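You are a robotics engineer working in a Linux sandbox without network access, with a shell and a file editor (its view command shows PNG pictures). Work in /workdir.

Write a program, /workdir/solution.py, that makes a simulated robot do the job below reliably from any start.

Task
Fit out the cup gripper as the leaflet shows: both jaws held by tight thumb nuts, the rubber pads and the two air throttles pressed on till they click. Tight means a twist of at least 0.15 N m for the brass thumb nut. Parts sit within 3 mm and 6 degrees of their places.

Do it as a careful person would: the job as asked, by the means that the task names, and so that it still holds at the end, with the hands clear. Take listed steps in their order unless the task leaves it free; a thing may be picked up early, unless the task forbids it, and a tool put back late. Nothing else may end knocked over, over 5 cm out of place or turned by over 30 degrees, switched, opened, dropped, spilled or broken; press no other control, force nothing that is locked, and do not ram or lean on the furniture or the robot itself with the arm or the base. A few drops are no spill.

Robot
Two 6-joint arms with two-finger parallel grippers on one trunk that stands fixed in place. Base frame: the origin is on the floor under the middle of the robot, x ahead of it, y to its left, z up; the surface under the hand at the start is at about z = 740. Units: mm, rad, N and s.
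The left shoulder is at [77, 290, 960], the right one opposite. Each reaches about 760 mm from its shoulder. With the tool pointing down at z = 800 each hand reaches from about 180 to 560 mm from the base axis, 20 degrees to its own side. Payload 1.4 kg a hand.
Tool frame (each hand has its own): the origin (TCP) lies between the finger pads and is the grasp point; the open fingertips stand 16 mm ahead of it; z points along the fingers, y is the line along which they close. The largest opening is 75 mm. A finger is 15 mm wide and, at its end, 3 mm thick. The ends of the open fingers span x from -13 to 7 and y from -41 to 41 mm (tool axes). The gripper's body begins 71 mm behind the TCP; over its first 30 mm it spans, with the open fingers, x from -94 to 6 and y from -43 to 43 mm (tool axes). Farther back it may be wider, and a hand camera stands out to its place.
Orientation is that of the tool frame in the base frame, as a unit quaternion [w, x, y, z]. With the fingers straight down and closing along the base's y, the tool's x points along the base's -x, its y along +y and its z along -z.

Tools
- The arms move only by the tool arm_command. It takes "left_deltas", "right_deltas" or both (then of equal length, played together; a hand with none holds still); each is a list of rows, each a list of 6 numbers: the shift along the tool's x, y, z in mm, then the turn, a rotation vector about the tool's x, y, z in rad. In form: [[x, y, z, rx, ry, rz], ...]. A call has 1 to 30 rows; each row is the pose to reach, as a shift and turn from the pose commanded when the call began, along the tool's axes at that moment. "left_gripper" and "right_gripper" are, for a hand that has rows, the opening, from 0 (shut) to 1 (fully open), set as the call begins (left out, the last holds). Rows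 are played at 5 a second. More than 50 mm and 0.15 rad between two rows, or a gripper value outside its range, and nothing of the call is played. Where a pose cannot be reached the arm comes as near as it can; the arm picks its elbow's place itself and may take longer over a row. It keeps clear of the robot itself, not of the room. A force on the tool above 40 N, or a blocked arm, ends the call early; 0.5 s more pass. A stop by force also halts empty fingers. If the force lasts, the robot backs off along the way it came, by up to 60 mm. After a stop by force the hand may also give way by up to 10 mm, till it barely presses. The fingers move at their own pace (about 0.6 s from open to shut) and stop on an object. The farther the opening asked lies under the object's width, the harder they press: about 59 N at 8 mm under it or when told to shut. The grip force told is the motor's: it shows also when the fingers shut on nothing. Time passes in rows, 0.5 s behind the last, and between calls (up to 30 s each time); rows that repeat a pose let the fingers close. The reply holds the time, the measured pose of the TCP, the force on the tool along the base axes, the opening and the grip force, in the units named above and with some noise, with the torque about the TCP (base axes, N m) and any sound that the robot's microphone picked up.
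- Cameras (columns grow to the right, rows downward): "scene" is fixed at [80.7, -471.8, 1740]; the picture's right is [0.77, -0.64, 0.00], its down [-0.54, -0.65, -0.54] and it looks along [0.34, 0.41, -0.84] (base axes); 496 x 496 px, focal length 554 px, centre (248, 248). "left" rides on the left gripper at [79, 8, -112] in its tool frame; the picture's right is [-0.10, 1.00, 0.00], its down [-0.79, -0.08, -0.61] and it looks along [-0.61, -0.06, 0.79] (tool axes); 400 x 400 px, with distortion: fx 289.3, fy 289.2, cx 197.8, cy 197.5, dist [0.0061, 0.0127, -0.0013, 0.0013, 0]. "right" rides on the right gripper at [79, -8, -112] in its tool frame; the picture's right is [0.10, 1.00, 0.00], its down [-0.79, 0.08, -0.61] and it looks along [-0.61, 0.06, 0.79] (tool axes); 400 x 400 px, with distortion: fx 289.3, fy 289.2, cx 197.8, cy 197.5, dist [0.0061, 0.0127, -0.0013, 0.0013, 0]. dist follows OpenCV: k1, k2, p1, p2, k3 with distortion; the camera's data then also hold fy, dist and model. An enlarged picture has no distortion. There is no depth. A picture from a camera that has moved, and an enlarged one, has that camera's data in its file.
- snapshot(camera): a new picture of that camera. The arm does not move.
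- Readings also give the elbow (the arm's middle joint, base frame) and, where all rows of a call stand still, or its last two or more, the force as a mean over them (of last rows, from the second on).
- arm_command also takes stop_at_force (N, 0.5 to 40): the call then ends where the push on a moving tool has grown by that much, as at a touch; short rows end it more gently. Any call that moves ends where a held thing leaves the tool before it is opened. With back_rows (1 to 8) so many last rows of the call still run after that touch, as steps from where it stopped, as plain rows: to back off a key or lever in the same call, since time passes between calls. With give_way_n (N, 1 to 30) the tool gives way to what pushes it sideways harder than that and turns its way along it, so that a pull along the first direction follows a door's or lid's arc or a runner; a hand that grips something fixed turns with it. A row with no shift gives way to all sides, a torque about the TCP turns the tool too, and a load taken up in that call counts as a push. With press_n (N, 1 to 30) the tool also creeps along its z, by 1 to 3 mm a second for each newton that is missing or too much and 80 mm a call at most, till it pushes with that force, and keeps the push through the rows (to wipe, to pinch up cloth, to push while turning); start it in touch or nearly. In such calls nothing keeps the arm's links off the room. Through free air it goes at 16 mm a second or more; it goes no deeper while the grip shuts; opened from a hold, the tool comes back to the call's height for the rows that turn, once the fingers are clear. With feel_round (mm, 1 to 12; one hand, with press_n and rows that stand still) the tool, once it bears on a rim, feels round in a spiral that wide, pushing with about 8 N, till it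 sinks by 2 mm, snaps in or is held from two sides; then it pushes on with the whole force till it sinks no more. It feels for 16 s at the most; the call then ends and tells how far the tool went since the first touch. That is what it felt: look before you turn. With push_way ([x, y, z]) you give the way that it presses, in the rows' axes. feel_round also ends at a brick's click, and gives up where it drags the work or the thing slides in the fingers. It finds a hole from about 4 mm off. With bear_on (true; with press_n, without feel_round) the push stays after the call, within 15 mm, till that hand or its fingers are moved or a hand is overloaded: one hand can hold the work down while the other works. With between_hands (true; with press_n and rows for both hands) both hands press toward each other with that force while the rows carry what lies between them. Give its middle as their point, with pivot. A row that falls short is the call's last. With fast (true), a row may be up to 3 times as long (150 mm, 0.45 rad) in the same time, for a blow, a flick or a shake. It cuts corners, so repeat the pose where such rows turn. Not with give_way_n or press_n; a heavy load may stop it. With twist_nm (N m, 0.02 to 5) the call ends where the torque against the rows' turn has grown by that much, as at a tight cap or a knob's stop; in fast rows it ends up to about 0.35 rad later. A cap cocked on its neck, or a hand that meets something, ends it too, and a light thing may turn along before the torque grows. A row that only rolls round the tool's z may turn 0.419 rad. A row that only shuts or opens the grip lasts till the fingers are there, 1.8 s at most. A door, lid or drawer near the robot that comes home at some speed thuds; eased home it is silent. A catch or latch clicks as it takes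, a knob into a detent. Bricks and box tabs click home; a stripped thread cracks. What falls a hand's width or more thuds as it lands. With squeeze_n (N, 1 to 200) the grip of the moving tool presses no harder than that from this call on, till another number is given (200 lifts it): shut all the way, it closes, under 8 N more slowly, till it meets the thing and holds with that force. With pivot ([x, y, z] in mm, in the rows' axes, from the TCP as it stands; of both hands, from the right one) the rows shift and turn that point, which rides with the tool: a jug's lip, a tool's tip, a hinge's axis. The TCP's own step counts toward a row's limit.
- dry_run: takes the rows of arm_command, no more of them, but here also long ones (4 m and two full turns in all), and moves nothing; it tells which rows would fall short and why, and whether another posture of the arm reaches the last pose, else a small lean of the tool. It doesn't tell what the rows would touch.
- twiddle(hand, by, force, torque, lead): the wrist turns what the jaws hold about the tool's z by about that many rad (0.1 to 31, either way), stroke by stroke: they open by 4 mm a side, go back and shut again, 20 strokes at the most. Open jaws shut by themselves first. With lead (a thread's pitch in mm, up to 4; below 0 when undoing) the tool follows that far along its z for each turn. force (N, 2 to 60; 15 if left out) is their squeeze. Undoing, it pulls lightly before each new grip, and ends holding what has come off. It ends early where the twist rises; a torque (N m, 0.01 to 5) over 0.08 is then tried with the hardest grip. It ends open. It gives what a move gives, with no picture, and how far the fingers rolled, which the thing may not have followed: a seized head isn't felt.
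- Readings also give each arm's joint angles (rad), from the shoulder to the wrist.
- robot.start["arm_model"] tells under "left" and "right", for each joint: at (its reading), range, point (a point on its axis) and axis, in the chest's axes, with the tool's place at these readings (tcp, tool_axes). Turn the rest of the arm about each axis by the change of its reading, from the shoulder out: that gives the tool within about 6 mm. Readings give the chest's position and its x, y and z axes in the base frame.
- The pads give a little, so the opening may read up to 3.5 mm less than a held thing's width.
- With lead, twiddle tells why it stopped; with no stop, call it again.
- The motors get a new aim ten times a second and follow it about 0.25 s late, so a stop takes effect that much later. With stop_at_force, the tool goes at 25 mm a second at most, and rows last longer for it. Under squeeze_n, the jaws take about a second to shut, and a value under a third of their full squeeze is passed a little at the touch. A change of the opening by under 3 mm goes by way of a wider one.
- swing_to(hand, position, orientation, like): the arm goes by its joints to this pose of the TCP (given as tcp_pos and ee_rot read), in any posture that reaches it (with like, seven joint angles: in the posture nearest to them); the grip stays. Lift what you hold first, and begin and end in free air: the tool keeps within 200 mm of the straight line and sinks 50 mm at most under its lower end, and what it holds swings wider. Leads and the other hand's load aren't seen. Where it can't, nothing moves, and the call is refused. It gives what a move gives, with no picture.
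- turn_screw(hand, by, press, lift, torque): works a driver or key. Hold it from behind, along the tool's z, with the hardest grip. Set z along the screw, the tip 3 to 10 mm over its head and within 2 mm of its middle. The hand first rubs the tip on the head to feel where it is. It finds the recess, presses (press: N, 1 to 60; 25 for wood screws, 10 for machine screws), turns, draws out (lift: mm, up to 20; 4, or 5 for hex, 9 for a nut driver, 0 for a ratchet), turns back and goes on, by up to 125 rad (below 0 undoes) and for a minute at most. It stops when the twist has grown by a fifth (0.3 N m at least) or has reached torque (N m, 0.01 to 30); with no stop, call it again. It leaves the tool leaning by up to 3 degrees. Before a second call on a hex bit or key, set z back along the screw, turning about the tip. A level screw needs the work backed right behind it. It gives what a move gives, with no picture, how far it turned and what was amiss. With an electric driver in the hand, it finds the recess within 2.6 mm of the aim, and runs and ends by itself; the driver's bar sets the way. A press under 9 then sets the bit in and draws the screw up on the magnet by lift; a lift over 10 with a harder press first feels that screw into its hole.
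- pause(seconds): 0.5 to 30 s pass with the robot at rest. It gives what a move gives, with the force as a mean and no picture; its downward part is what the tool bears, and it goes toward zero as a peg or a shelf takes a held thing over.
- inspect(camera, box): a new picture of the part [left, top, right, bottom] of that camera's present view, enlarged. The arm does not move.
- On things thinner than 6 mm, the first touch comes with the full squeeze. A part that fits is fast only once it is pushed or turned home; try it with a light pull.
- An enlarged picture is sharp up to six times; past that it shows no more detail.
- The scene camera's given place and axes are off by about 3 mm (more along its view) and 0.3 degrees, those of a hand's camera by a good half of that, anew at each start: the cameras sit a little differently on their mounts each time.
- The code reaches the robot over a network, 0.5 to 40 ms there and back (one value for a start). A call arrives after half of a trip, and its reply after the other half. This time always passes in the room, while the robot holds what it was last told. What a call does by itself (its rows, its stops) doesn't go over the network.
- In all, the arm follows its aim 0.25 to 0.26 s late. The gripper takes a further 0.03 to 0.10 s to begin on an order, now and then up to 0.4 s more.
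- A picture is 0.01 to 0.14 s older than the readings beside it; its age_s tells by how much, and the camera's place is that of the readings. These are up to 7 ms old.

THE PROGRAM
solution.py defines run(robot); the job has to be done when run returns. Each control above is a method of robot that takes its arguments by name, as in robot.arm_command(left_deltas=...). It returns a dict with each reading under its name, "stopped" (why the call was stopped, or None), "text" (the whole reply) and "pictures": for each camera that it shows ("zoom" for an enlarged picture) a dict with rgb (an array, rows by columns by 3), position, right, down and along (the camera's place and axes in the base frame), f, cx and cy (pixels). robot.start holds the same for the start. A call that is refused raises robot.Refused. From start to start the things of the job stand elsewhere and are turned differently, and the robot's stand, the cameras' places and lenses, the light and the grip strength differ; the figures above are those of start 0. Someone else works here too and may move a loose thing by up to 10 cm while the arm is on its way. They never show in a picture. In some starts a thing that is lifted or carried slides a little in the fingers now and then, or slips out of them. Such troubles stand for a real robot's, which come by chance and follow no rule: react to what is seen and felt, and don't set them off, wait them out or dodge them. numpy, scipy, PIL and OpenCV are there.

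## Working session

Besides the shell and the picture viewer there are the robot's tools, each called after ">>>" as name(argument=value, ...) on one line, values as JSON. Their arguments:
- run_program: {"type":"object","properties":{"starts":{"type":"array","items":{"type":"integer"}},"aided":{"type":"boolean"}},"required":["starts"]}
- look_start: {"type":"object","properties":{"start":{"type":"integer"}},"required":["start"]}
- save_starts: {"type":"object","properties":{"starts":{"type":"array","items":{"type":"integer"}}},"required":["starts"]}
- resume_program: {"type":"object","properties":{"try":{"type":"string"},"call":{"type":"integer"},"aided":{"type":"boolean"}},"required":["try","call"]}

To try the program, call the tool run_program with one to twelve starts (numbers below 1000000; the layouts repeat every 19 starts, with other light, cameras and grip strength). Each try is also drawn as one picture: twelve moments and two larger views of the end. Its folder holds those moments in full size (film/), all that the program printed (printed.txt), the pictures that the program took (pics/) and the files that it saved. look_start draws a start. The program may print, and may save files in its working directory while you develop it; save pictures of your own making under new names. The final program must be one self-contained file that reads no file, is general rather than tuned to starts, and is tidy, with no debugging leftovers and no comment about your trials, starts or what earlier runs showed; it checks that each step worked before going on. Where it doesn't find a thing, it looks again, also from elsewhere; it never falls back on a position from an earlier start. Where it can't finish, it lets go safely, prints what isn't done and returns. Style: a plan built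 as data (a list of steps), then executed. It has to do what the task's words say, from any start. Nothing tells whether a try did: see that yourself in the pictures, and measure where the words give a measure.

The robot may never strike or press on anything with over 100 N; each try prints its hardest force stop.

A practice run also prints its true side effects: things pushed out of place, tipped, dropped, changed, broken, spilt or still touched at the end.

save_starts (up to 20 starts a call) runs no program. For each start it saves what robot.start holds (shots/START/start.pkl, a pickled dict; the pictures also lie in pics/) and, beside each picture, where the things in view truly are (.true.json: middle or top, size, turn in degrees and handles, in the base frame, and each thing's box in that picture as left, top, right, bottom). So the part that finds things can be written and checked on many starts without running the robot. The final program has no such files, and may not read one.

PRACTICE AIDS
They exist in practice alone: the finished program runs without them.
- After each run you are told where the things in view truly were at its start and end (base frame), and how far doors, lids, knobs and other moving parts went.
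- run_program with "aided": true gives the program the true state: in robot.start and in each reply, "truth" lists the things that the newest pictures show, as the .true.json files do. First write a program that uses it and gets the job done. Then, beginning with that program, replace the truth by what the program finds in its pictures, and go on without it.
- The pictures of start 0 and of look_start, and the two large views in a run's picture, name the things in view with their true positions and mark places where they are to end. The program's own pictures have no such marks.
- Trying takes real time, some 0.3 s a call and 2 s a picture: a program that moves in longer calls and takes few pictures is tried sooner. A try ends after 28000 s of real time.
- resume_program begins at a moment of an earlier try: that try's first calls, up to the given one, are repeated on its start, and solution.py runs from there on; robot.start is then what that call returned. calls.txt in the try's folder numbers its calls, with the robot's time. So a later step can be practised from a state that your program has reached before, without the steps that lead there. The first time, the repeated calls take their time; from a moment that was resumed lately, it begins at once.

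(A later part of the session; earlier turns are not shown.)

```bash
cd /workdir && cat src/c_vision.py
```

```text
# ---------------------------------------------------------------- seeing

class View:
    """A picture and the pose of the camera that took it."""

    def __init__(self, picture, pose):
        self.image = cv2.GaussianBlur(np.asarray(picture['rgb'], np.float32), (0, 0), 0.7)
        self.size, self.focal = len(self.image), picture['f']
        self.middle = np.array([picture['cx'], picture['cy']]) - 0.5
        self.place(pose)

    def place(self, pose):
        self.axes, self.eye = pose[:3, :3], pose[:3, 3]

    def local(self, points):
        return (points - self.eye) @ self.axes

    def pixels(self, points):
        local = self.local(points)
        return self.middle + self.focal * local[..., :2] / np.maximum(local[..., 2:], 1)

    def rays(self, pixels):
        return unit(np.insert((pixels - self.middle) / self.focal, 2, 1, axis=-1) @ self.axes.T)

    def on_level(self, pixels, z):
        """Where the rays through pixels meet the height z."""
        rays = self.rays(pixels)
        return self.eye + rays * (z - self.eye[2]) / np.minimum(rays[..., 2:], -1e-3)

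    def shows(self, points, screens, border=3):
        pixels = self.pixels(points)
        shown = ((pixels > border) & (pixels < self.size - 1 - border)).all(1) & (self.local(points)[:, 2] > 20)
        for screen in screens:
            shown[shown] = ~screen.hides(self.eye, points[shown], 0.3)
        return shown

    def sample(self, pixels):
        pixels = pixels.astype(np.float32)
        return cv2.remap(self.image, pixels[..., 0], pixels[..., 1], cv2.INTER_LINEAR,
                         borderMode=cv2.BORDER_REPLICATE)

    def blobs(self, screens):
        """Yields the colour and the pixels of each patch that stands out from the table."""
        coarse = np.mgrid[2:self.size:4, 2:self.size:4].T
        ground = self.on_level(coarse, TABLE)
        free = self.shows(ground.reshape(-1, 3), screens, 0).reshape(coarse.shape[:2])
        level = np.log(self.image + 12)
        table = level[2::4, 2::4][free & on_bench(ground)]
        if not len(table):
            return
        free = cv2.resize(cv2.erode(free.astype(np.uint8), np.ones((3, 3))), (self.size, self.size)) > 0
        red, green, blue = np.moveaxis(level - np.median(table, 0), -1, 0)
        warm, yellow = red - green, green - blue
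        masks = {'orange': (warm > 0.5) & (yellow > 0.25), 'red': (warm > 0.4) & (yellow < 0.25),
                 'brass': (warm < 0.5) & (yellow > 0.35) & (yellow > 1.6 * warm), 'blue': yellow + warm < -0.55,
                 'dark': (green < -0.9) & (np.abs(warm) < 0.25) & (np.abs(yellow) < 0.25)}
        for colour, mask in masks.items():
            mask = cv2.morphologyEx((mask & free).astype(np.uint8), cv2.MORPH_OPEN, np.ones((2, 2)))
            count, labels = cv2.connectedComponents(cv2.dilate(mask, np.ones((5, 5))))
            for label in range(1, count):
                yield colour, np.argwhere((labels == label) & (mask > 0))[:, ::-1] - 0.5


def on_bench(points):
    """Whether points lie over the part of the table that the arms can work on."""
    return (points[..., X] > 190) & (np.hypot(points[..., X] - 60, np.abs(points[..., Y]) - 300) < 790)


def tint(rgb, colour):
    """A measure that is higher on things of that colour than beside them."""
    red, green, blue = np.moveaxis(rgb, -1, 0)
    total = red + green + blue + 30
    if colour == 'dark':
        return -np.log(total) / 1.2
    if colour == 'blue':
        return np.clip((blue - red) / total / 0.25, 0, 1)
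    if colour == 'brass':
        return np.clip(((green - blue) / total - 0.07) / 0.12, 0, 1)
    return np.clip(((red - green) / total - 0.1) / 0.2, 0, 1)


def find_edges(view, things, screens, reach):
    """Seeks the picture's edge within `reach` pixels of each outline point of the things.

    Returns the points, their normals in the picture, the edges' places along them, and weights.
    """
    found = []
    for thing in things:
        outline = thing.outline(view.eye)
        shown = view.shows(outline[0], [other for other in (*things, *screens) if other is not thing])
        found.append([column[shown] for column in outline])
    points, normals, colours = (np.concatenate(column) for column in zip(*found))
    pixels, normals = view.pixels(points), unit((normals @ view.axes)[:, :2])
    if not len(points):
        return points, normals, np.zeros(0), np.zeros(0)
    steps = np.arange(-int(reach) - 3, int(reach) + 3.1, 0.5)
    lines = pixels[:, None] + steps[:, None] * normals[:, None]
    aside = (normals[:, ::-1] * (1, -1))[:, None]
    profile = sum(view.sample(lines + k * aside) for k in (-1, 0, 1)) / 3
    slope, steps = norm(profile[:, 6:-2] - profile[:, 2:-6], axis=2), steps[4:-4]
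    weight = np.minimum(slope / 40, 1)
    for colour in set(colours) - {'any'}:
        rows = colours == colour
        level, dark = tint(profile[rows], colour), tint(profile[rows], 'dark')
        shaded = np.clip(2 - profile[rows][:, :-8].sum(2) / 35, 0, 1)      # deep shade has no colour to tell
        drop = np.maximum(level[:, :-8] - level[:, 8:], shaded * (dark[:, :-8] - dark[:, 8:]))
        weight[rows] = np.clip(drop / 0.4, 0, 1) * np.minimum(slope[rows] / 15, 1)
    score, rows = weight * np.sqrt(slope), np.arange(len(points))
    score[:, 1:-1] *= (slope[:, 1:-1] >= slope[:, :-2]) & (slope[:, 1:-1] > slope[:, 2:])
    # Edges are preferred near the one slide of the whole outline that most of them agree on.
    slides = np.mgrid[-1:1:21j, -1:1:21j].reshape(2, -1)
    slides = slides[:, norm(slides, axis=0) <= 1]
    columns = np.searchsorted(steps, reach * normals @ slides - 0.25).clip(0, len(steps) - 1)
    votes = gaussian_filter1d(score, 1 + reach / 4)[rows[:, None], columns].sum(0)
    agreed = reach * normals @ slides[:, np.argmax(votes * (1 - 0.25 * dot(slides.T, slides.T)))]
    best = (score * np.exp(-((steps - agreed[:, None]) / max(2, reach / 2)) ** 2))[:, 1:-1].argmax(1) + 1
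    a, b, c = (slope[rows, best + k] for k in (-1, 0, 1))
    offset = steps[best] + 0.5 * np.clip(0.5 * (a - c) / np.minimum(a - 2 * b + c, -1e-6), -1, 1)
    return points, normals, dot(pixels, normals) + offset, weight[rows, best] * (score[rows, best] > 0)


Match = namedtuple('Match', 'motion quality count surprise')


def match(views, things, screens, spread, reach, frame=None):
    """Finds the rigid motion that lays the things' outlines on the edges in the views.

    `spread` is how far the things may be off (three shifts and three turns in `frame`, or
    about the first thing's middle) and `reach` how far from the outlines edges are sought at first. The quality of the match is
    the share of the outline that has an edge under it in the end, its surprise the motion
    measured in spreads.
    """
    frame = things[0].pose @ shift(*things[0].middle) if frame is None else frame
    stiffness = 1 / np.square(spread)
    scales = [view.focal / norm(frame[:3, 3] - view.eye) for view in views]
    row, motion, hits = np.zeros(6), np.eye(4), []
    finest = 0.6 if things[0].solids is NUT_SOLIDS else 0.3          # a knurl's outline is wavy
    for span in np.geomspace(reach, finest, 2 + int(2.2 * np.log(reach / finest))):
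        moved = [Thing(thing.solids, motion @ thing.pose) for thing in things]
        spans = [max(2.0, span * scale) for scale in scales]
        edges = [find_edges(view, moved, screens, s) for view, s in zip(views, spans)]
        undo = inv(motion)
        for tolerance in (4, 2, 1, 1):
            matrix, pull, hits = np.diag(stiffness), -stiffness * row, []
            for view, s, (points, normals, places, weights) in zip(views, spans, edges):
                points = apply(motion @ undo, points)
                local, miss = view.local(points), (places - dot(view.pixels(points), normals)) / (0.35 * s)
                rate = np.c_[normals, -dot(normals, local[:, :2]) / local[:, 2]] @ view.axes.T @ frame[:3, :3]
                rate *= view.focal / local[:, 2:] / (0.35 * s)
                rate = np.c_[rate, np.cross(apply(inv(frame), points) - row[:3], rate)]
                trust = weights / (1 + (miss / tolerance) ** 2) ** 2
                matrix, pull = matrix + rate.T @ (rate * trust[:, None]), pull + rate.T @ (trust * miss)
                hits += list((np.abs(miss) < 1.7) & (weights > 0.15))
            row = row + np.linalg.solve(matrix, pull)
            motion = frame @ from_row(row) @ inv(frame)
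    sketch(views, things, screens, motion, hits, row)  #DBG
    return Match(motion, sum(hits) / max(len(hits), 20), len(hits), np.abs(row / spread).max())


def best_match(views, options, screens, spread, reach, quality=0.55, least=30):
    """Matches each option, moving it accordingly, and returns the best if that is good enough."""
    best = None
    for option in options:
        found = match(views, [option], screens, spread, reach)
        option.pose = found.motion @ option.pose
        if found.quality > quality and found.count >= least and found.surprise < 5:
            best, quality = option, found.quality
    return best


STANDING = (5, 5, 3, 0.015, 0.015, 0.1)     # how far a part on the table may be from where it seems to be


def guesses(kind, view, pixels):
    """Yields the poses in which a part of that kind could have made a patch."""
    middle = Thing(kind.solids, np.eye(4)).middle
    ground = view.on_level(pixels, TABLE + (middle[Z] if kind is PAD else 8))
    centre = ground.mean(0)
    area = on_bench(centre) * len(pixels) * (view.local(centre)[Z] / view.focal) ** 2
    if kind.round and 70 < area < 1200:
        yield shift(centre[X], centre[Y], TABLE)
    if not kind.round and 1200 < area < 9000:
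        way = np.linalg.svd(ground - centre, full_matrices=False)[2][0]
        low, high = np.percentile((ground - centre) @ way, (0.5, 99.5))
        ends = [(low + high) / 2] if high - low > 132 else [low + 73, high - 73]
        for along, flip in itertools.product(ends, (0, np.pi)):
            if 80 < high - low < 185:
                x, y, _ = centre + along * way
                yield shift(x, y, TABLE) @ turn(Z, np.arctan2(way[Y], way[X]) + flip) @ shift(*-middle[:2])
```

```bash
cd /workdir && cat src/d_arm.py
```

```text
# ---------------------------------------------------------------- an arm

DOWN = turn(Y, np.pi)
PINCH = shift(0.5, 0, 9.5)                  # the middle of the fingertips' faces, in the tool frame
UPPER_ARM, FOREARM, FOREARM_BEND = 264.0, np.hypot(245, 60), np.arctan2(60, 245)
LINKS = (shift(20), shift(z=UPPER_ARM) @ turn(Y, -np.pi / 2), shift(245, 0, 60), shift(74), np.eye(4),
         shift(166.3, 0, -44) @ turn(Y, np.pi / 2))
JOINT_AXES = (Z, Y, Y, Y, Z, X)
LOWEST = np.array([-1.9, -1.4, 0.50, -1.50, -1.50, -2.03])
HIGHEST = np.array([1.9, 1.95, 2.85, 1.50, 1.50, 2.03])
RESERVE = np.array([0.3, 0.2, 0.12, 0.05, 0.08, 0.08])      # plans keep this far from the joints' ends
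STIFFNESS = np.array([80e3, 80e3, 80e3, 10e3, 10e3, 10e3])  # N mm per rad
SHAKE = np.array([0.004, 0.012, -0.012, 0.012, 0.005, 0.005])
FADING = np.outer([1, -0.83, 0.67, -0.54, 0.42, -0.33, 0.25, -0.17, 0], SHAKE)
CRUISE = TABLE + 150                        # the fingertips travel at this height or above it
FULL_OPENING = 75.0


def stance(x, y, z, yaw, tilt):
    """The hand with its fingertips at a point, leaning by `tilt` so that it points along `yaw`."""
    return shift(x, y, z) @ turn(Z, yaw) @ turn(Y, -tilt) @ DOWN @ inv(PINCH)


class Arm:
    """One arm with its gripper and camera. Poses given to it and by it are true ones."""

    def __init__(self, robot, side):
        self.robot, self.side, self.reply = robot, side, robot.start
        self.sign = 1 if side == 'left' else -1
        self.base = np.round(robot.start['chest position']) + (60, 300 * self.sign, 0)
        self.aim = self.reading             # what the robot was last told, in terms of its readings
        self.adrift = True                  # whether the robot's own aim may differ from that
        self.offsets = np.zeros(6)          # true joint angles less their readings
        self.skew = np.eye(4)               # the error that is left near the present work
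        self.opening, self.heard = FULL_OPENING, ''
        self.held = None                    # the part in the hand, with its pose in the tool frame
        picture = robot.start['pictures'][side]
        axes = Rotation.from_matrix(np.transpose([picture[key] for key in ('right', 'down', 'along')]))
        self.mount = inv(self.reading) @ make_pose(picture['position'], axes)
        self.mount_known = False
        self.lens = picture

    def read(self, name):
        return np.array(self.reply[f'{self.side}_{name}'])

    @property
    def reading(self):
        return make_pose(self.read('tcp_pos'), Rotation.from_quat(np.roll(self.read('ee_rot'), -1)))

    @property
    def pose(self):
        return self.true(self.reading)

    @property
    def hand(self):
        return Thing(hand_solids(max(self.read('width'), self.held.kind.width + 1 if self.held else 0)), self.pose)

    @property
    def load(self):
        """The part in the hand, with its pose in the room."""
        return Thing(self.held.solids, self.pose @ self.held.pose, self.held.kind)

    # kinematics

    def frames(self, angles):
        """The frame of each joint, and last that of the tool."""
        frames = [shift(*self.base)]
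        for axis, angle, link in zip(JOINT_AXES, np.moveaxis(angles, -1, 0), LINKS):
            frames.append(frames[-1] @ turn(axis, angle) @ link)
        return frames

    def solve(self, pose):
        """Joint angles for poses. Beyond the arm's reach the elbow's angle is out of its range."""
        wrist = shift(*-self.base) @ pose @ inv(LINKS[-1])
        swing = np.arctan2(wrist[..., Y, 3], wrist[..., X, 3])
        wrist = turn(Z, -swing) @ wrist
        pitch = np.arctan2(-wrist[..., Z, X], wrist[..., X, X])
        out, high = wrist[..., X, 3] - 20 - 74 * np.cos(pitch), wrist[..., Z, 3] + 74 * np.sin(pitch)
        cosine = (out ** 2 + high ** 2 - UPPER_ARM ** 2 - FOREARM ** 2) / (2 * UPPER_ARM * FOREARM)
        bend = np.arccos(np.clip(cosine, -1, np.cos(LOWEST[2] - FOREARM_BEND)))
        shoulder = np.arctan2(out, high) - np.arctan2(FOREARM * np.sin(bend), UPPER_ARM + FOREARM * np.cos(bend))
        elbow = bend + FOREARM_BEND
        return np.stack([swing, shoulder, elbow - (cosine - np.cos(bend)), pitch - shoulder - elbow + np.pi / 2,
                         np.arcsin(np.clip(wrist[..., Y, X], -1, 1)),
                         np.arctan2(-wrist[..., Y, Z], wrist[..., Y, Y])], -1)

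    def true(self, reading):
        return self.skew @ self.frames(self.solve(reading) + self.offsets)[-1]

    def angles(self, pose):
        """The joint readings at which the hand truly is at a pose."""
        return self.solve(inv(self.skew) @ pose) - self.offsets

    def room(self, pose):
        """How far each joint is from the end of what plans may use of it."""
        angles = self.angles(pose)
        return np.minimum(angles - LOWEST, HIGHEST - angles) - RESERVE

    def strain(self, pose):
        """How awkward poses are for the arm; 100 and more where it does not get there."""
        room, angles = self.room(pose), self.angles(pose)
        short = -room.min(-1)
        cost = np.exp(-room.clip(0) / 0.15) @ (1, 1, 4, 1, 1, 1) + 0.3 * (angles[..., 4:] ** 2).sum(-1)
        return cost + np.where(short > 0, 100 + 100 * short, 0)

    def raised(self, pose, height):
        """A pose lifted, and drawn toward the shoulder as far as the arm's length asks."""
        inward = unit((self.base - pose[:3, 3])[:2])
        poses = shift(*np.outer(inward, np.arange(0, 150, 3)), height) @ pose
        return poses[np.argmax(self.room(poses)[:, 2] > -0.03)]

    def pressing(self, pose, force):
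        """The joint aims at which the soft arm, held at a pose, presses with a force."""
        angles = self.angles(pose)
        frames = self.frames(angles)
        tip = (frames[-1] @ PINCH)[:3, 3]
        levers = [np.cross(frame[:3, axis], tip - frame[:3, 3]) for frame, axis in zip(frames, JOINT_AXES)]
        return angles + np.dot(levers, force) / STIFFNESS

    def route(self, poses):
        """Joint angles, closely spaced, along arcs about the shoulder from the aim through poses."""
        marks = []
        for pose in (self.true(self.aim), *poses):
            x, y, z = (pose @ PINCH)[:3, 3] - self.base
            swing = np.arctan2(y, x)
            attitude = Rotation.from_matrix((turn(Z, -swing) @ pose @ DOWN)[:3, :3])
            marks.append([swing, np.hypot(x, y), z, *attitude.as_euler('ZYX')])
        dense = np.vstack([np.linspace(a, b, 60) for a, b in zip(marks, marks[1:])])
        dense = gaussian_filter1d(np.pad(dense, ((20, 20), (0, 0)), 'edge'), 5, 0, mode='nearest')
        swing, out, z, yaw, pitch, bank = dense.T
        return self.angles(shift(*self.base) @ turn(Z, swing) @ shift(out, 0, z) @ turn(Z, yaw)
                           @ turn(Y, pitch) @ turn(X, bank) @ DOWN @ inv(PINCH)).clip(LOWEST, HIGHEST)

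    def lengths(self, angles):
        """The steps between joint aims, in rows."""
        poses = self.frames(angles)[-1]
        steps = to_row(inv(poses[:-1]) @ poses[1:])
        return np.maximum(norm(steps[:, :3], axis=1) / 42, norm(steps[:, 3:], axis=1) / 0.135)

    def paced(self, angles, pace):
        """Picks rows from a dense route so that the arm starts and stops gently."""
        effort = np.maximum(self.lengths(angles), np.abs(np.diff(angles[:, :4], axis=0)).max(1) / 0.12) / pace
        done = np.r_[0, np.cumsum(effort + 1e-9)]
        count = int(np.ceil(done[-1] + min(2.0, 1.5 * done[-1])))
        speed = np.minimum(np.minimum(np.arange(count), np.arange(count)[::-1]) + 0.5, 2)
        marks = done[-1] * np.cumsum(speed) / speed.sum()
        return np.column_stack([np.interp(marks, done, column) for column in angles.T])

    # motion

    def play(self, angles, **options):
        """Sends rows of joint aims to the robot, split where they would be too long."""
        angles = np.vstack([self.solve(self.aim), angles]).clip(LOWEST, HIGHEST)
        pieces = 1 + self.lengths(angles) // (3 if options.get('fast') else 1.05)
        poses = self.frames(np.vstack([np.linspace(a, b, int(count) + 1)[1:]
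                                       for a, b, count in zip(angles, angles[1:], pieces)]))[-1]
        for first in range(0, len(poses), 30):
            chunk = poses[first:first + 30]
            self.reply = self.robot.arm_command(**options, **{
                f'{self.side}_deltas': to_row(inv(self.aim) @ chunk).tolist(),
                f'{self.side}_gripper': self.opening / FULL_OPENING})
            self.aim = chunk[-1]
            self.heard += str(self.reply.get('heard', ''))
            if 'heard' in self.reply: note('HEARD', self.reply['heard'])  #DBG
            trouble = self.reply['stopped'] or next((key for key in self.reply if 'out of reach' in key), None)
            if trouble:
                note('trouble', trouble, self.reply.get(trouble), self.read('force'), self.read('joint angles'))  #DBG
                self.aim, self.adrift = self.reading, True
                raise Setback(trouble)

    def move(self, *poses, pace=1.0, settle=False, wait=False, **options):
        """Moves through poses. To settle, it ends with a fading shake that frees sticking joints."""
        angles = self.paced(self.route(poses), pace)
        self.play(np.vstack([angles, angles[-1] + FADING[:len(FADING) * settle], *[angles[-1]] * wait]), **options)

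    def aloft(self, pose):
        return self.raised(pose, max(0.0, CRUISE - (pose @ PINCH)[Z, 3]))

    def travel(self, pose, **options):
        """Moves to a pose by way of the free air above the work."""
        if self.adrift:
            self.move(self.aloft(self.pose))
            turned = np.roll(Rotation.from_matrix(self.aim[:3, :3]).as_quat(), 1)
            self.reply = self.robot.swing_to(hand=self.side, position=self.aim[:3, 3].tolist(),
                                             orientation=turned.tolist(), like=self.read('joint angles').tolist())
            self.adrift = False
        self.skew = np.eye(4)
        self.move(self.aloft(self.true(self.aim)), self.aloft(pose), pose, **options)

    def grip(self, opening):
        self.opening = opening
        self.rest()

    def rest(self):
        self.play([self.solve(self.aim)])

    def park(self):
        aside = stance(290, 440 * self.sign, TABLE + 210, 0.55 * self.sign, 0.1)
        if norm((self.pose - aside)[:3, 3]) > 30:
            self.travel(aside)

    # camera

    def look(self, points=None, margin=0.0):
        """Takes a picture; with points, one that is enlarged to hold them and a margin round them."""
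        lens = View(self.lens, self.pose @ self.mount)
        half, middle = lens.size / 2, np.full(2, lens.size / 2)
        if points is not None:
            pixels = lens.pixels(points).clip(0, lens.size)
            extra = margin * lens.focal / norm(points.mean(0) - lens.eye)
            half = np.clip(np.ptp(pixels, axis=0).max() / 2 + extra, lens.size / 12, half)
            middle = np.clip((pixels.min(0) + pixels.max(0)) / 2, half, lens.size - half)
        reply = self.robot.inspect(camera=self.side, box=np.r_[middle - half, middle + half].tolist())
        return View(reply['pictures']['zoom'], self.pose @ self.mount)

    def find_fingers(self):
        """Learns how the camera sits on the hand from how the fingers show in its picture."""
        if self.mount_known:
            return
        found = match([self.look()], [self.hand], [], (3, 3, 3, 0.004, 0.004, 0.004), 6)
        note('fingers', self.side, found.quality, to_row(inv(self.pose) @ found.motion @ self.pose))  #DBG
        if found.quality > 0.6:
            self.mount = inv(self.pose) @ inv(found.motion) @ self.pose @ self.mount
            self.mount_known = True
```

```bash
cd /workdir && cat src/e_bench.py
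```

```text
# ---------------------------------------------------------------- knowing where things are

SIGHT = np.array([-0.39, 0, 0.92])          # in the tool frame: where the fingers leave the camera's view free
FIXTURE_VIEWS = ((400, 0.45, 0.0), (290, 0.25, 0.45), (330, 0.6, -0.45))      # distance, tilt, yaw
FIXTURE_SEARCH = ((590, 30), (590, 160), (590, -130), (470, 0), (700, 0))
LOOKOUTS = ((330, 90), (560, 300), (400, 400), (520, 480), (680, 280), (470, 170), (270, 260), (680, 130))


class Bench:
    """Both arms, and what is known of the things on the table."""

    def __init__(self, robot):
        self.arms = [Arm(robot, 'left'), Arm(robot, 'right')]
        self.fixture = None
        self.fitted = {}                    # the parts on the fixture, by the names of their steps
        self.fast = []                      # those of them that can no longer shift
        self.loose = []
        self.sightings = []                 # arm, joint readings, and its hand's pose in the fixture's frame

    @property
    def built(self):
        return [self.fixture, *self.fitted.values()] if self.fixture else []

    def use(self, arm):
        """Gets the other arm out of the way."""
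        self.arms[arm is self.arms[0]].park()

    def look_from_above(self, arm, point, wish=(300, 0.2, 0.0)):
        """Aims the camera at a point from about the wished distance, tilt and yaw."""
        self.use(arm)
        choices = np.array(list(itertools.product(np.arange(250, 560, 25), np.arange(-0.2, 0.85, 0.1),
                                                  np.arange(-0.9, 1, 0.15))))
        distance, tilt, yaw = choices.T
        yaw = yaw + np.arctan2(point[Y] - arm.base[Y], point[X] - arm.base[X])
        target = arm.mount[:3, 3] + distance[:, None] * SIGHT
        poses = shift(*point) @ turn(Z, yaw) @ turn(Y, -tilt) @ DOWN @ shift(*-target.T)
        cost = arm.strain(poses) + (((choices - wish) / (60, 0.25, 0.3)) ** 2).sum(1)
        cost += 100 * ((poses @ PINCH)[:, Z, 3] < CRUISE)
        arm.opening = FULL_OPENING
        arm.travel(poses[cost.argmin()], wait=True)

    def survey(self):
        """Finds the fixture, corrects both arms' readings on it, and finds the loose parts."""
        for arm in self.arms[::-1]:
            for x, y in FIXTURE_SEARCH:
                if self.fixture is None:
                    self.look_from_above(arm, (x, y, TABLE + 30), FIXTURE_VIEWS[0])
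                    arm.find_fingers()
                    self.fixture = self.spot_fixture(arm)
            if self.fixture is None:
                raise Setback('the cup gripper was not found')
            for wish in FIXTURE_VIEWS:
                self.look_from_above(arm, self.fixture.centre, wish)
                arm.find_fingers()
                if seen := self.spot_fixture(arm):
                    self.sightings.append((arm, arm.solve(arm.reading), inv(seen.pose) @ arm.pose))
                    self.calibrate()
                    self.scan(arm)
            if not any(sighting[0] is arm for sighting in self.sightings):
                raise Setback(f'the {arm.side} camera does not make out the cup gripper')
            for x, y in LOOKOUTS[:3]:
                self.look_from_above(arm, (x, y * arm.sign, TABLE), (400, 0.2, 0))
                self.scan(arm)

    def spot_fixture(self, arm):
        """Finds the fixture in a picture, starting from its blue and red port marks."""
        view, hand, solids = arm.look(), arm.hand, fixture_solids()
        marks = {'blue': [], 'red': []}
        for colour, pixels in view.blobs([hand]):
            if colour in marks and 25 < len(pixels) < 1500:
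                marks[colour].append(view.on_level(pixels, TABLE + BODY_TOP).mean(0))
        poses = [self.fixture.pose] if self.fixture else []
        for blue, red in itertools.product(*marks.values()):
            if 50 < norm(blue - red) < 85:
                yaw = np.arctan2(red[X] - blue[X], blue[Y] - red[Y])
                poses.append(shift(*(blue + red) / 2) @ turn(Z, yaw) @ shift(-PORT_X, 0, -BODY_TOP))
        options = [Thing(solids, pose) for pose in poses]
        return best_match([view], options, [hand], (20, 20, 20, 0.06, 0.06, 0.1), 16, 0.65, 100)

    def calibrate(self):
        """Fits the joints' offsets and the fixture's place to all sightings so far."""
        def misses(values):
            self.arms[0].offsets, self.arms[1].offsets = values[:6], values[6:12]
            self.fixture.pose = shift(*values[12:14], TABLE) @ turn(Z, values[14])
            errors = [to_row(inv(arm.frames(angles + arm.offsets)[-1]) @ self.fixture.pose @ hand)
                      for arm, angles, hand in self.sightings]
            return np.r_[np.ravel(errors / np.repeat([0.8, 0.003], 3)), values[:12] / 0.025]

        first = np.r_[np.zeros(12), self.fixture.pose[:2, 3], heading(self.fixture.pose)]
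        misses(least_squares(misses, first, loss='soft_l1', f_scale=2, x_scale='jac').x)
        note('calib', self.arms[0].offsets * 1e3, self.arms[1].offsets * 1e3, to_row(self.fixture.pose), np.abs(misses(np.r_[self.arms[0].offsets, self.arms[1].offsets, self.fixture.pose[:2, 3], heading(self.fixture.pose)])[:-12].reshape(-1, 6)).max(0))  #DBG

    def scan(self, arm):
        """Brings the list of loose parts up to date for what the camera shows; returns new finds."""
        view, screens = arm.look(), [arm.hand, *self.built]
        confirmed, fresh = [], []
        for colour, pixels in view.blobs(screens):
            ground = view.on_level(pixels, TABLE + 8)
            known = [part for part in self.loose + fresh if part.kind.colour == colour
                     and np.median(part.distance(ground)) < 12]
            options = [Thing(kind.solids, pose, kind) for kind in KINDS if kind.colour == colour
                       for pose in guesses(kind, view, pixels)]
            confirmed += known
            if not known and best_match([view], options, screens, STANDING, 8, quality=0.45):
                if part := best_match([arm.look(ground, 15)], options, screens, STANDING, 4):
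                    fresh.append(part)
                    note('found', part.kind.name, part.centre, heading(part.pose)); obs(arm, part)  #DBG
        for part in self.loose:  #DBG
            if not (part in confirmed or not view.shows(part.points, screens, 15).all()): note('gone', part.kind.name, part.centre)  #DBG
        self.loose = fresh + [part for part in self.loose
                              if part in confirmed or not view.shows(part.points, screens, 15).all()]
        return fresh

    def find(self, kind):
        """Returns a loose part of that kind that has just been seen where it was seen before."""
        lookouts = [(x, y * sign, TABLE) for x, y in LOOKOUTS for sign in (1, -1)]
        for _ in range(len(lookouts) + 6):
            known = [part for part in self.loose if part.kind is kind]
            if known:
                part = min(known, key=lambda part: norm(part.centre - self.fixture.centre))
                self.loose.remove(part)
                point, wish = part.centre, (300, 0.2, 0)
            elif lookouts:
                point, wish = lookouts.pop(0), (400, 0.2, 0)
            else:
                break
            arm = self.arms[int(point[Y] < 0)]
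            self.look_from_above(arm, point, wish)
            for part in self.scan(arm):
                if known and part.kind is kind and norm(part.centre - point) < 20:
                    return part
        raise Setback(f'no {kind.name} was found')


# ---------------------------------------------------------------- choosing grips

# One carry: the hand's pose in the part's frame, and the part's poses at both ends.
Leg = namedtuple('Leg', 'cost arm grip start end final')
TILTS = np.r_[-0.1:0.65:0.1, 0.66:1.01:0.0425]
SPINS = np.arange(-np.pi, np.pi, np.pi / 18)
RELAY_SPOTS = list(itertools.product(range(290, 471, 45), range(-200, 201, 50)))
RELAY_COST = 3.0
PLAY = 18.0                                 # how much wider than a part the fingers open


def grips(kind):
    """The poses of the hand in a part's frame in which it can hold that part."""
    heights = kind.grip_z + 6.5 * (np.cos(TILTS) + np.abs(np.sin(TILTS)))
    return np.vstack([stance(kind.grip_x, 0, heights, yaw, TILTS) for yaw in ((0,) if kind.round else (0, np.pi))])


def crowding(poses, opening, things):
    """How near the hand comes to things in each pose; 100 and more where it would touch."""
    local = hand_points(opening)
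    points = local @ poses[:, :3, :3].transpose(0, 2, 1) + poses[:, None, :3, 3]
    need = np.clip(0.04 * (8 - local[:, Z]), 0, 6)
    cost = np.zeros(len(poses))
    for distance in (points[..., Z] - TABLE + 3, *(thing.distance(points) for thing in things)):
        slack = (distance - need).min(1)
        cost += np.where(slack < 0, 100 - slack, 4 * np.exp(-np.abs(slack) / 5))
    return cost


def handling(arm, kind, poses, things):
    """For each of a part's poses and each grip: the cost, and the part's pose as best spun for it."""
    spun = poses[:, None] @ turn(Z, SPINS if kind.round else np.zeros(1))
    hands = spun[:, :, None] @ grips(kind)
    cost = arm.strain(hands) + 20 * (1 + hands[..., Z, Z]) ** 2
    within = cost < 100
    cost[within] += crowding(hands[within], kind.width + PLAY, things)
    return cost.min(1), np.take_along_axis(spun, cost.argmin(1)[..., None, None], 1)


def swing_range(arm, kind, seat, grip, things):
    """The widest run of spins in which an arm can hold a round part on its seat with that grip."""
    hands = seat @ turn(Z, SPINS) @ grip
    free = (arm.strain(hands) + crowding(hands, kind.width + PLAY, things) < 100) & (arm.room(hands)[:, 2] > 0.1)
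    runs = [SPINS[list(run)] for ok, run in itertools.groupby(range(len(free)), free.__getitem__) if ok]
    return max(runs, key=len, default=SPINS[:1])


def free_spots(part, things):
    """Poses on the table between the arms in which a part stands clear of other things."""
    spots = np.array([shift(x, y, TABLE) @ turn(Z, yaw) @ shift(*-part.middle[:2])
                      for x, y in RELAY_SPOTS for yaw in ((0,) if part.kind.round else SPINS[::3])])
    corners = np.array([apply(spot, part.corners) for spot in spots])
    return spots[np.all([thing.distance(corners).min(1) > 25 for thing in things], 0)]


def plan_hold(bench, kind, pose, things):
    """The best hold on a part that stays where it is."""
    legs = []
    for arm in bench.arms:
        (costs,), (spun,) = handling(arm, kind, pose[None], things)
        best = costs.argmin()
        legs.append(Leg(costs[best], arm, grips(kind)[best], spun[best], spun[best], True))
    leg = min(legs, key=lambda leg: leg.cost)
    if leg.cost >= 100:
        raise Setback(f'no hand gets at the {kind.name}')
    return leg


def plan_leg(bench, part, seat):
    """The next carry toward a seat: straight there, or to a spot on the table for a new grip."""
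    kind, things = part.kind, bench.built + [other for other in bench.loose if other is not part]
    picks = {arm: handling(arm, kind, part.pose[None], things) for arm in bench.arms}
    places = {arm: handling(arm, kind, seat[None], things) for arm in bench.arms}
    for arm, (index, grip) in itertools.product(bench.arms, enumerate(grips(kind)) if kind is NUT else ()):
        spins = swing_range(arm, kind, seat, grip, things)
        places[arm][0][0, index] += 3 / (np.ptp(spins) + 0.01)
        places[arm][1][0, index] = seat @ turn(Z, spins[-1])

    def best(arm, cost, ends, final):
        total = picks[arm][0] + cost
        end, grip = np.unravel_index(total.argmin(), total.shape)
        return Leg(total.min(), arm, grips(kind)[grip], picks[arm][1][0, grip], ends[end, grip], final)

    legs = [best(arm, *places[arm], True) for arm in bench.arms]
    ideal = sum(min(cost.min() for cost, _ in table.values()) for table in (picks, places))
    if min(leg.cost for leg in legs) > ideal + RELAY_COST:
        spots = free_spots(part, things)
        stops = {arm: handling(arm, kind, spots, things) for arm in bench.arms}
        onward = np.min([(stops[arm][0] + places[arm][0]).min(1) for arm in bench.arms], 0)
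        onward = RELAY_COST + np.minimum(onward, 40 + onward / 20)
        legs += [best(arm, stops[arm][0] + onward[:, None], stops[arm][1], False) for arm in bench.arms]
    leg = min(legs, key=lambda leg: leg.cost)
    note('leg', kind.name, np.array([l.cost for l in legs]), leg.arm.side, 'tilt', np.arccos(-leg.grip[2, 2]), 'from', leg.start[:3, 3], heading(leg.start), 'to', leg.end[:3, 3], heading(leg.end), leg.final)  #DBG
    if leg.cost >= 100:
        raise Setback(f'no hand gets at the {kind.name}')
    return leg


# How a nut is turned: the hand's pose in its frame, and its spins at the start and end of a stroke.
Stroke = namedtuple('Stroke', 'arm seat grip start end')


def plan_stroke(bench, seat):
    """The longest stroke that a hand can give a nut without leaning too far."""
    options = []
    for arm, (tilt, grip) in itertools.product(bench.arms, zip(TILTS[:-2], grips(NUT))):
        spins = swing_range(arm, NUT, seat, grip, bench.built)
        options.append((np.ptp(spins) - 2 * max(tilt, 0.65), Stroke(arm, seat, grip, spins[-1], spins[0])))
    stroke = max(options, key=lambda option: option[0])[1]
    if stroke.start - stroke.end < 0.3:
        raise Setback('no hand can turn the thumb nut')
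    return stroke
```

```bash
cd /workdir && cat src/f_skills.py
```

```text
# ---------------------------------------------------------------- handling parts

IN_HAND = (2, 0.7, 2, 0.01, 0.06, 0.02)     # how far a part may be from where it was gripped
NUDGE = 3.5                                 # the force that slips a part down its pin
CLICK = 'snap'


def pick(bench, part, leg):
    """Closes in on a part, looking at it again at each stage, and lifts it. False if it has moved."""
    arm, kind = leg.arm, part.kind
    bench.use(arm)
    part.pose, arm.opening = leg.start, kind.width + PLAY
    arm.travel(arm.raised(part.pose @ leg.grip, 2 * part.middle[Z] + 8), wait=True)
    for stage in range(4):
        screens = [arm.hand, *bench.built, *(other for other in bench.loose if other is not part)]
        seen = best_match([arm.look(part.points, 10)], [Thing(kind.solids, part.pose)], screens, STANDING, 7, 0.55)
        if seen is None:
            arm.move(arm.aloft(arm.pose))
            return False
        part.pose = seen.pose
        miss = (part.pose @ leg.grip - arm.pose)[:3, 3]
        note('pick', stage, 'miss', miss, 'part', to_row(part.pose)); obs(arm, part)  #DBG
        if np.abs(miss).max() < 1.6:
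            break
        arm.move(part.pose @ leg.grip, pace=0.35, settle=True)
    arm.grip(0.0)
    note('gripped', arm.read('width'), arm.read('grasp_force'))  #DBG
    if not -4.5 < arm.read('width') - kind.width < 2.5:
        raise Setback(f'the fingers did not close on the {kind.name}')
    bench.loose.remove(part)
    arm.heard = ''
    held = inv(arm.pose) @ part.pose
    arm.held = Thing(kind.solids, shift(y=-apply(held, (kind.grip_x, 0, kind.grip_z))[Y]) @ held, kind)
    arm.move(arm.raised(arm.pose, 25), pace=0.4)
    check_grip(arm, [arm.look(arm.load.points, 8)], [])
    return True


def check_grip(arm, views, screens):
    """Measures how the held part sits between the fingers."""
    kept = match(views, [arm.load], [arm.hand, *screens], np.multiply(IN_HAND, 0.03), 0.4)
    slid = match(views, [arm.load], [arm.hand, *screens], IN_HAND, 5)
    found = slid if slid.quality > np.clip(0.7, kept.quality, kept.quality + 0.15) else kept
    note('held', kept.quality, slid.quality, to_row(inv(arm.load.pose) @ found.motion @ arm.load.pose) * SC)  #DBG
    if found.quality < 0.45:
        raise Setback(f'the {arm.held.kind.name} does not sit in the fingers as it was taken')
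    arm.held.pose = inv(arm.pose) @ found.motion @ arm.load.pose


def let_go(arm):
    """Opens the fingers, draws the hand up and returns the part."""
    part, arm.held = arm.load, None
    arm.grip(part.kind.width + PLAY)
    arm.move(arm.raised(arm.pose, 2 * part.middle[Z] + 5), pace=0.4, wait=True)
    return part


def set_down(bench, arm, spot):
    goal = spot @ inv(arm.held.pose)
    arm.travel(arm.raised(goal, 15), wait=True)
    check_grip(arm, [arm.look(arm.load.points, 8)], [])
    arm.move(shift(z=-3) @ spot @ inv(arm.held.pose), pace=0.2, settle=True)
    note('set down', to_row(arm.load.pose), arm.read('force'))  #DBG
    bench.loose.append(let_go(arm))


def fetch(bench, kind, seat):
    """Gets a part into a hand that can put it on the seat; returns that last leg of its way."""
    part = None
    for _ in range(8):
        part = part or bench.find(kind)
        leg = plan_leg(bench, part, seat)
        if not pick(bench, part, leg):
            part = None
        elif leg.final:
            return leg
        else:
            set_down(bench, leg.arm, leg.end)
            part = bench.loose[-1]
    raise Setback(f'the {kind.name} could not be picked up')


def take_bearings(bench, arm, point, screens, margin=35):
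    """Corrects the arm's pose against the fixture; returns a whole view and one round a point."""
    views = [arm.look(), arm.look(point[None], margin)]
    screens = [arm.hand, *screens, *(part for part in bench.fitted.values() if part not in bench.fast)]
    found = match(views, [bench.fixture, *bench.fast], screens, (3, 3, 3, 0.006, 0.006, 0.006), 4, shift(*point))
    note('bearings', round(found.quality, 2), found.count, apply(found.motion, point) - point, to_row(found.motion)[3:] * 1e3)  #DBG
    if found.quality < 0.4 or found.surprise > 5:
        raise Setback('the cup gripper does not show as it should')
    arm.skew = inv(found.motion) @ arm.skew
    for view in views:
        view.place(arm.pose @ arm.mount)
    return views


def sight(bench, arm, seat):
    """Looks at the held part and its seat; returns how far it is beside the seat, and above it."""
    views = take_bearings(bench, arm, apply(arm.pose @ PINCH, (0, 0, 0)) - 8 * UP, [arm.load])
    check_grip(arm, views[1:] if arm.held.kind.round else views, [])
    note('sight', to_row(inv(seat) @ arm.load.pose) * SC, 'F', arm.read('force'))  #DBG
    x, y, z = (inv(seat) @ arm.load.pose)[:3, 3]
    return np.hypot(x, y), z


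def lower(arm, seat, heights, forces, circle=0.0):
    """Lowers the held part through heights over its seat, pressing, circling and shaking a little."""
    heights, forces, circle = np.broadcast_arrays(heights, forces, circle)
    rows = []
    for row, (height, force, radius) in enumerate(zip(heights, forces, circle)):
        goal = seat @ shift(radius * np.cos(row), radius * np.sin(row), height) @ inv(arm.held.pose)
        rows.append(arm.pressing(goal, -force * UP) + SHAKE / 2 * (-1) ** row * (row < len(heights) - 1))
    arm.play(rows)
    note('lower', heights[-1], forces[-1], to_row(inv(seat) @ arm.load.pose) * SC, 'F', arm.read('force'))  #DBG


def line_up(bench, arm, seat):
    """Brings the held part to just above the pin that it goes on."""
    sight(bench, arm, seat)
    if arm.strain(seat @ inv(arm.held.pose)) > 108:
        raise Setback(f'the {arm.held.kind.name} has slid too far in the fingers')
    for _ in range(2):
        arm.move(seat @ shift(z=arm.held.kind.entry + 4) @ inv(arm.held.pose), pace=0.25, settle=True)
        if sight(bench, arm, seat)[0] < 2:
            break


def slip_on(bench, arm, seat):
    """Lowers the held part down its pin; False where it does not go as far as it should."""
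    rest, height = arm.held.kind.rest, (arm.load.pose - seat)[Z, 3]
    for circle in (0.0, 2.0, 3.5):
        share = np.linspace(0, 1, 9 + int(max(height - rest, 0) / 2 + 3 * circle))
        lower(arm, seat, height + share * (rest - 2 - height), NUDGE * share ** 4, circle * np.sin(np.pi * share))
        beside, height = sight(bench, arm, seat)
        if height < rest or beside > 5:
            return beside < 2.5
    return False


def straddle(bench, arm, pose, opening, height):
    """Brings the open fingers down from a height to a pose astride something on the fixture."""
    bench.use(arm)
    arm.opening = opening
    go = arm.move if norm((arm.pose - pose)[:2, 3]) < 25 and not arm.adrift else arm.travel
    go(arm.raised(pose, height), wait=True)
    take_bearings(bench, arm, apply(pose @ PINCH, (0, 0, 0)), [])
    arm.move(pose, pace=0.3, settle=True)


def bring(bench, step, seat):
    """Puts the step's part on its pin, still held; returns the arm and the seat as spun for it."""
    kind, part = step.kind, bench.fitted.get(step.name)
    if part:
        leg = plan_hold(bench, kind, part.pose, [thing for thing in bench.built if thing is not part])
        arm, seat = leg.arm, seat @ turn(Z, heading(inv(seat) @ leg.end) * kind.round)
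        straddle(bench, arm, leg.start @ leg.grip, kind.width + PLAY, 2 * part.middle[Z] + 8)
        arm.grip(0.0)
        arm.held, arm.heard = Thing(kind.solids, inv(arm.pose) @ leg.start, kind), ''
        del bench.fitted[step.name]
    else:
        leg = fetch(bench, kind, seat)
        arm, seat = leg.arm, leg.end
        arm.travel(arm.raised(seat @ inv(arm.held.pose), kind.entry + 14), wait=True)
        line_up(bench, arm, seat)
    for _ in range(3):
        if slip_on(bench, arm, seat) or CLICK in arm.heard:
            return arm, seat
        arm.move(arm.raised(arm.pose, kind.entry + 14 - (arm.load.pose - seat)[Z, 3]), pace=0.25, wait=True)
        line_up(bench, arm, seat)
    raise Setback(f'the {kind.name} does not go on')


def measure(bench, arm, views, part, spread):
    """Finds a part on the fixture anew."""
    screens = [arm.hand, *(thing for thing in bench.built if thing is not part)]
    seen = best_match(views, [Thing(part.solids, part.pose)], screens, spread, 5, 0.45)
    if seen is None:
        raise Setback(f'the {part.kind.name} is not where it was put')
    part.pose = seen.pose


def leave(bench, arm, seat, force, spread, tolerance):
    """Stops pressing with that force, lets go of the part, and checks that it sits on its seat."""
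    lower(arm, seat, 0, np.linspace(force - 1, 0, int(force)))
    part = let_go(arm)
    part.pose = seat
    measure(bench, arm, take_bearings(bench, arm, seat[:3, 3] + 12 * UP, [part]), part, spread)
    note('seated', to_row(inv(seat) @ part.pose) * SC)  #DBG
    if norm((part.pose - seat)[:3, 3]) > tolerance:
        raise Setback(f'the {part.kind.name} does not sit right')
    return part


# ---------------------------------------------------------------- jaws, pads and throttles

ON_PIN = (0.7, 0.7, 3, 0.02, 0.02, 0.01)    # how far fitted parts may be from where they belong
ON_SLIDER = (0.5, 0.7, 0.7, 0.003, 0.003, 0.05)
LONGEST_LEAD = 100.0                        # an aim farther beyond the hand counts as a blocked arm


def seat_jaw(bench, step, seat):
    """Sets a jaw on its slider's stud and dowel."""
    bench.fitted[step.name] = leave(bench, *bring(bench, step, seat), NUDGE, ON_SLIDER, 2.5)


def straighten(bench, jaw, seat):
    """Turns a loose jaw into line by closing the fingers on its outer pin where that belongs."""
    x, y = PINS[-1]
    leg = plan_hold(bench, PAD, seat @ shift(x, y if jaw.kind is LEFT_JAW else -y), bench.built)
    arm, pose = leg.arm, leg.end @ leg.grip
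    straddle(bench, arm, pose, 36, 25)
    arm.grip(6)
    arm.move(pose, settle=True)
    arm.grip(36)
    arm.move(arm.raised(pose, 25), pace=0.4)


def press_on(bench, step, seat):
    """Presses a pad or a throttle on, ever harder, till it clicks."""
    arm, seat = bring(bench, step, seat)
    give = norm((arm.frames(arm.pressing(arm.pose, -UP))[-1] - arm.reading)[:3, 3])
    force, most = NUDGE, min(16.0, LONGEST_LEAD / give)
    while CLICK not in arm.heard and force < most:
        lower(arm, seat, 0, np.minimum(force + np.linspace(0.6, 3, 5), most))
        force = min(force + 3, most)
    bench.fitted[step.name] = leave(bench, arm, seat, force, ON_PIN, 2.5 if CLICK in arm.heard else 0.8)
    bench.fast.append(bench.fitted[step.name])


# ---------------------------------------------------------------- thumb nuts

PITCH = 1.0
TIGHT = 0.3                                 # N m: twice what is asked, as the reading holds friction too
ASKEW = 0.025                               # a jaw that is turned by more than this is set straight
LIGHT_GRIP, LET_GO = NUT.width - 2.6, NUT.width + 9


def swing(stroke, start, end, opening, gap, hop=0.0):
    """Sets the fingers and swings the hand round a nut, rising by `hop` on the way."""
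    arm, phase = stroke.arm, np.linspace(0, np.pi, int(4 + 3 * abs(end - start)))
    spins, heights = start + (end - start) * (1 - np.cos(phase)) / 2, gap - 1.5 + hop * np.sin(phase)
    arm.opening = opening
    arm.play(arm.angles(stroke.seat @ turn(Z, spins) @ shift(z=heights) @ stroke.grip), fast=True)
    note('swing', end, arm.read('torque'), arm.read('force'), arm.read('width'), arm.read('grasp_force'), to_row(inv(stroke.seat @ turn(Z, end)) @ arm.pose @ inv(stroke.grip)) * SC)  #DBG


def start_nut(bench, step, seat):
    """Sets a nut on the stud and gives it a first turn, so that the thread takes."""
    arm, spun = bring(bench, step, seat)
    gap, grip = (arm.load.pose - seat)[Z, 3], inv(arm.held.pose)
    lower(arm, spun, gap, np.linspace(NUDGE - 1, 0, 3))
    end = np.clip(swing_range(arm, NUT, spun, grip, [])[0], -1.4, -0.4)
    swing(Stroke(arm, spun, grip, 0, end), 0, end, 0, gap - 1.5)
    nut = let_go(arm)
    nut.pose = seat @ shift(z=gap)
    return nut


def gauge(bench, stroke, nut, jaw):
    """Looks at a nut and the jaw under it; returns the gap between them."""
    stroke.arm.rest()
    views = take_bearings(bench, stroke.arm, nut.centre, [])
    measure(bench, stroke.arm, views[1:], nut, (0.3, 0.3, 3, 0.003, 0.003, 0.003))
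    gap = (nut.pose - stroke.seat)[Z, 3]
    nut.pose, jaw.pose = stroke.seat @ shift(z=gap), stroke.seat @ shift(z=-JAW_HEIGHT)
    measure(bench, stroke.arm, views, jaw, ON_SLIDER)
    note('GAP', gap, 'jaw', to_row(inv(stroke.seat) @ jaw.pose) * SC)  #DBG
    return gap


def run_down(bench, stroke, nut, jaw, until):
    """Turns a nut with a light grip, stroke by stroke, till the gap under it is down to `until`."""
    advance = PITCH * (stroke.start - stroke.end) / (2 * np.pi)
    straddle(bench, stroke.arm, nut.pose @ turn(Z, stroke.start) @ stroke.grip, LET_GO + 6, 20)
    for _ in range(10):
        gap = gauge(bench, stroke, nut, jaw)
        if gap <= until + 0.15:
            return
        for gap in np.arange(gap, max(until, gap - 2), -advance):
            swing(stroke, stroke.start, stroke.end, LIGHT_GRIP, gap)
            swing(stroke, stroke.end, stroke.start, LET_GO, gap, hop=10)
        nut.pose = stroke.seat @ shift(z=gap - advance)
    raise Setback('the thumb nut does not run down')


def tighten(stroke):
    """Turns a nut home with a light grip, then on by small steps with a firm one till it is tight."""
    arm, middle = stroke.arm, (stroke.start + stroke.end) / 2
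    for _ in range(12):
        swing(stroke, stroke.start, stroke.end, LIGHT_GRIP, 0)
        swing(stroke, stroke.end, middle + 0.25, LET_GO, 0.5, hop=8)
        arm.grip(0.0)
        twists = [0.0]
        for spin in middle + 0.25 - 0.07 * np.arange(1, 10):
            arm.play([arm.angles(stroke.seat @ turn(Z, spin) @ stroke.grip)])
            twists.append(arm.read('torque')[Z])
            if min(twists[-2:]) >= TIGHT or (len(twists) > 3 and max(twists) < TIGHT / 2):
                break
        arm.grip(LET_GO)
        note('twists', np.array(twists))  #DBG
        if sorted(twists)[-2] >= 0.9 * TIGHT:
            return
        swing(stroke, spin, stroke.start, LET_GO, 0, hop=8)
    raise Setback('the thumb nut does not get tight')


def screw_on(bench, step, seat):
    """Runs a thumb nut down its stud and tightens it, with the jaw under it in line."""
    if step.name not in bench.fitted:
        bench.fitted[step.name] = start_nut(bench, step, seat)
    nut, jaw, stroke = bench.fitted[step.name], bench.fitted[step.jaw], plan_stroke(bench, seat)
    note('stroke', stroke.arm.side, np.arccos(-stroke.grip[2, 2]), stroke.start, stroke.end)  #DBG
    run_down(bench, stroke, nut, jaw, 0.7)
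    for _ in range(3):
        if abs(heading(inv(seat) @ jaw.pose)) > ASKEW:
            straighten(bench, jaw, seat)
            run_down(bench, stroke, nut, jaw, 0.7)
    checkpoint(bench, 'near', stroke=stroke)  #DBG
    tighten(stroke)
    stroke.arm.move(stroke.arm.raised(stroke.arm.pose, 20), pace=0.4)
    if gauge(bench, stroke, nut, jaw) > 1.2:
        raise Setback('the thumb nut has jammed above the jaw')
    bench.fast += [jaw, nut]


# ---------------------------------------------------------------- after a setback

def free_hands(bench):
    """Sets down what a hand still holds, and lifts the hands clear of the work."""
    for arm in bench.arms:
        if arm.held and arm.read('width') < 4:
            lost, arm.held = arm.load, None
            lost.pose = shift(*lost.centre[:2], TABLE) @ shift(*-lost.middle[:2])
            bench.loose.append(lost)
        if arm.held and CLICK not in arm.heard:
            arm.move(arm.aloft(arm.pose), pace=0.4)
            things = bench.built + bench.loose
            spots = (free_spots(arm.held, things)[:, None] @ turn(Z, SPINS if arm.held.kind.round else [0])).reshape(-1, 4, 4)
            hands = spots @ inv(arm.held.pose)
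            set_down(bench, arm, spots[np.argmin(arm.strain(hands) + crowding(hands, arm.held.kind.width + PLAY, things))])
        arm.held = None
        arm.grip(max(arm.opening, 40.0))
        arm.move(arm.aloft(arm.pose), pace=0.4)


def withdraw(bench):
    free_hands(bench)
    for arm in bench.arms:
        arm.park()


def look_at_seat(bench, step, seat):
    """Notes whether the step's part has been left on its pin."""
    bench.fitted.pop(step.name, None)
    arm = bench.arms[int(seat[Y, 3] < 0)]
    bench.look_from_above(arm, seat[:3, 3], (250, 0.6, 0))
    options = [Thing(step.kind.solids, seat @ shift(z=z), step.kind) for z in np.arange(0, step.kind.entry, 5)]
    views = take_bearings(bench, arm, seat[:3, 3] + 15 * UP, options[:1], 50)
    part = best_match(views, options, [arm.hand, *bench.built], (1, 1, 3, 0.03, 0.03, 0.05), 5, 0.6)
    note('on seat', part and to_row(inv(seat) @ part.pose) * SC)  #DBG
    if part:
        bench.fitted[step.name] = part
```

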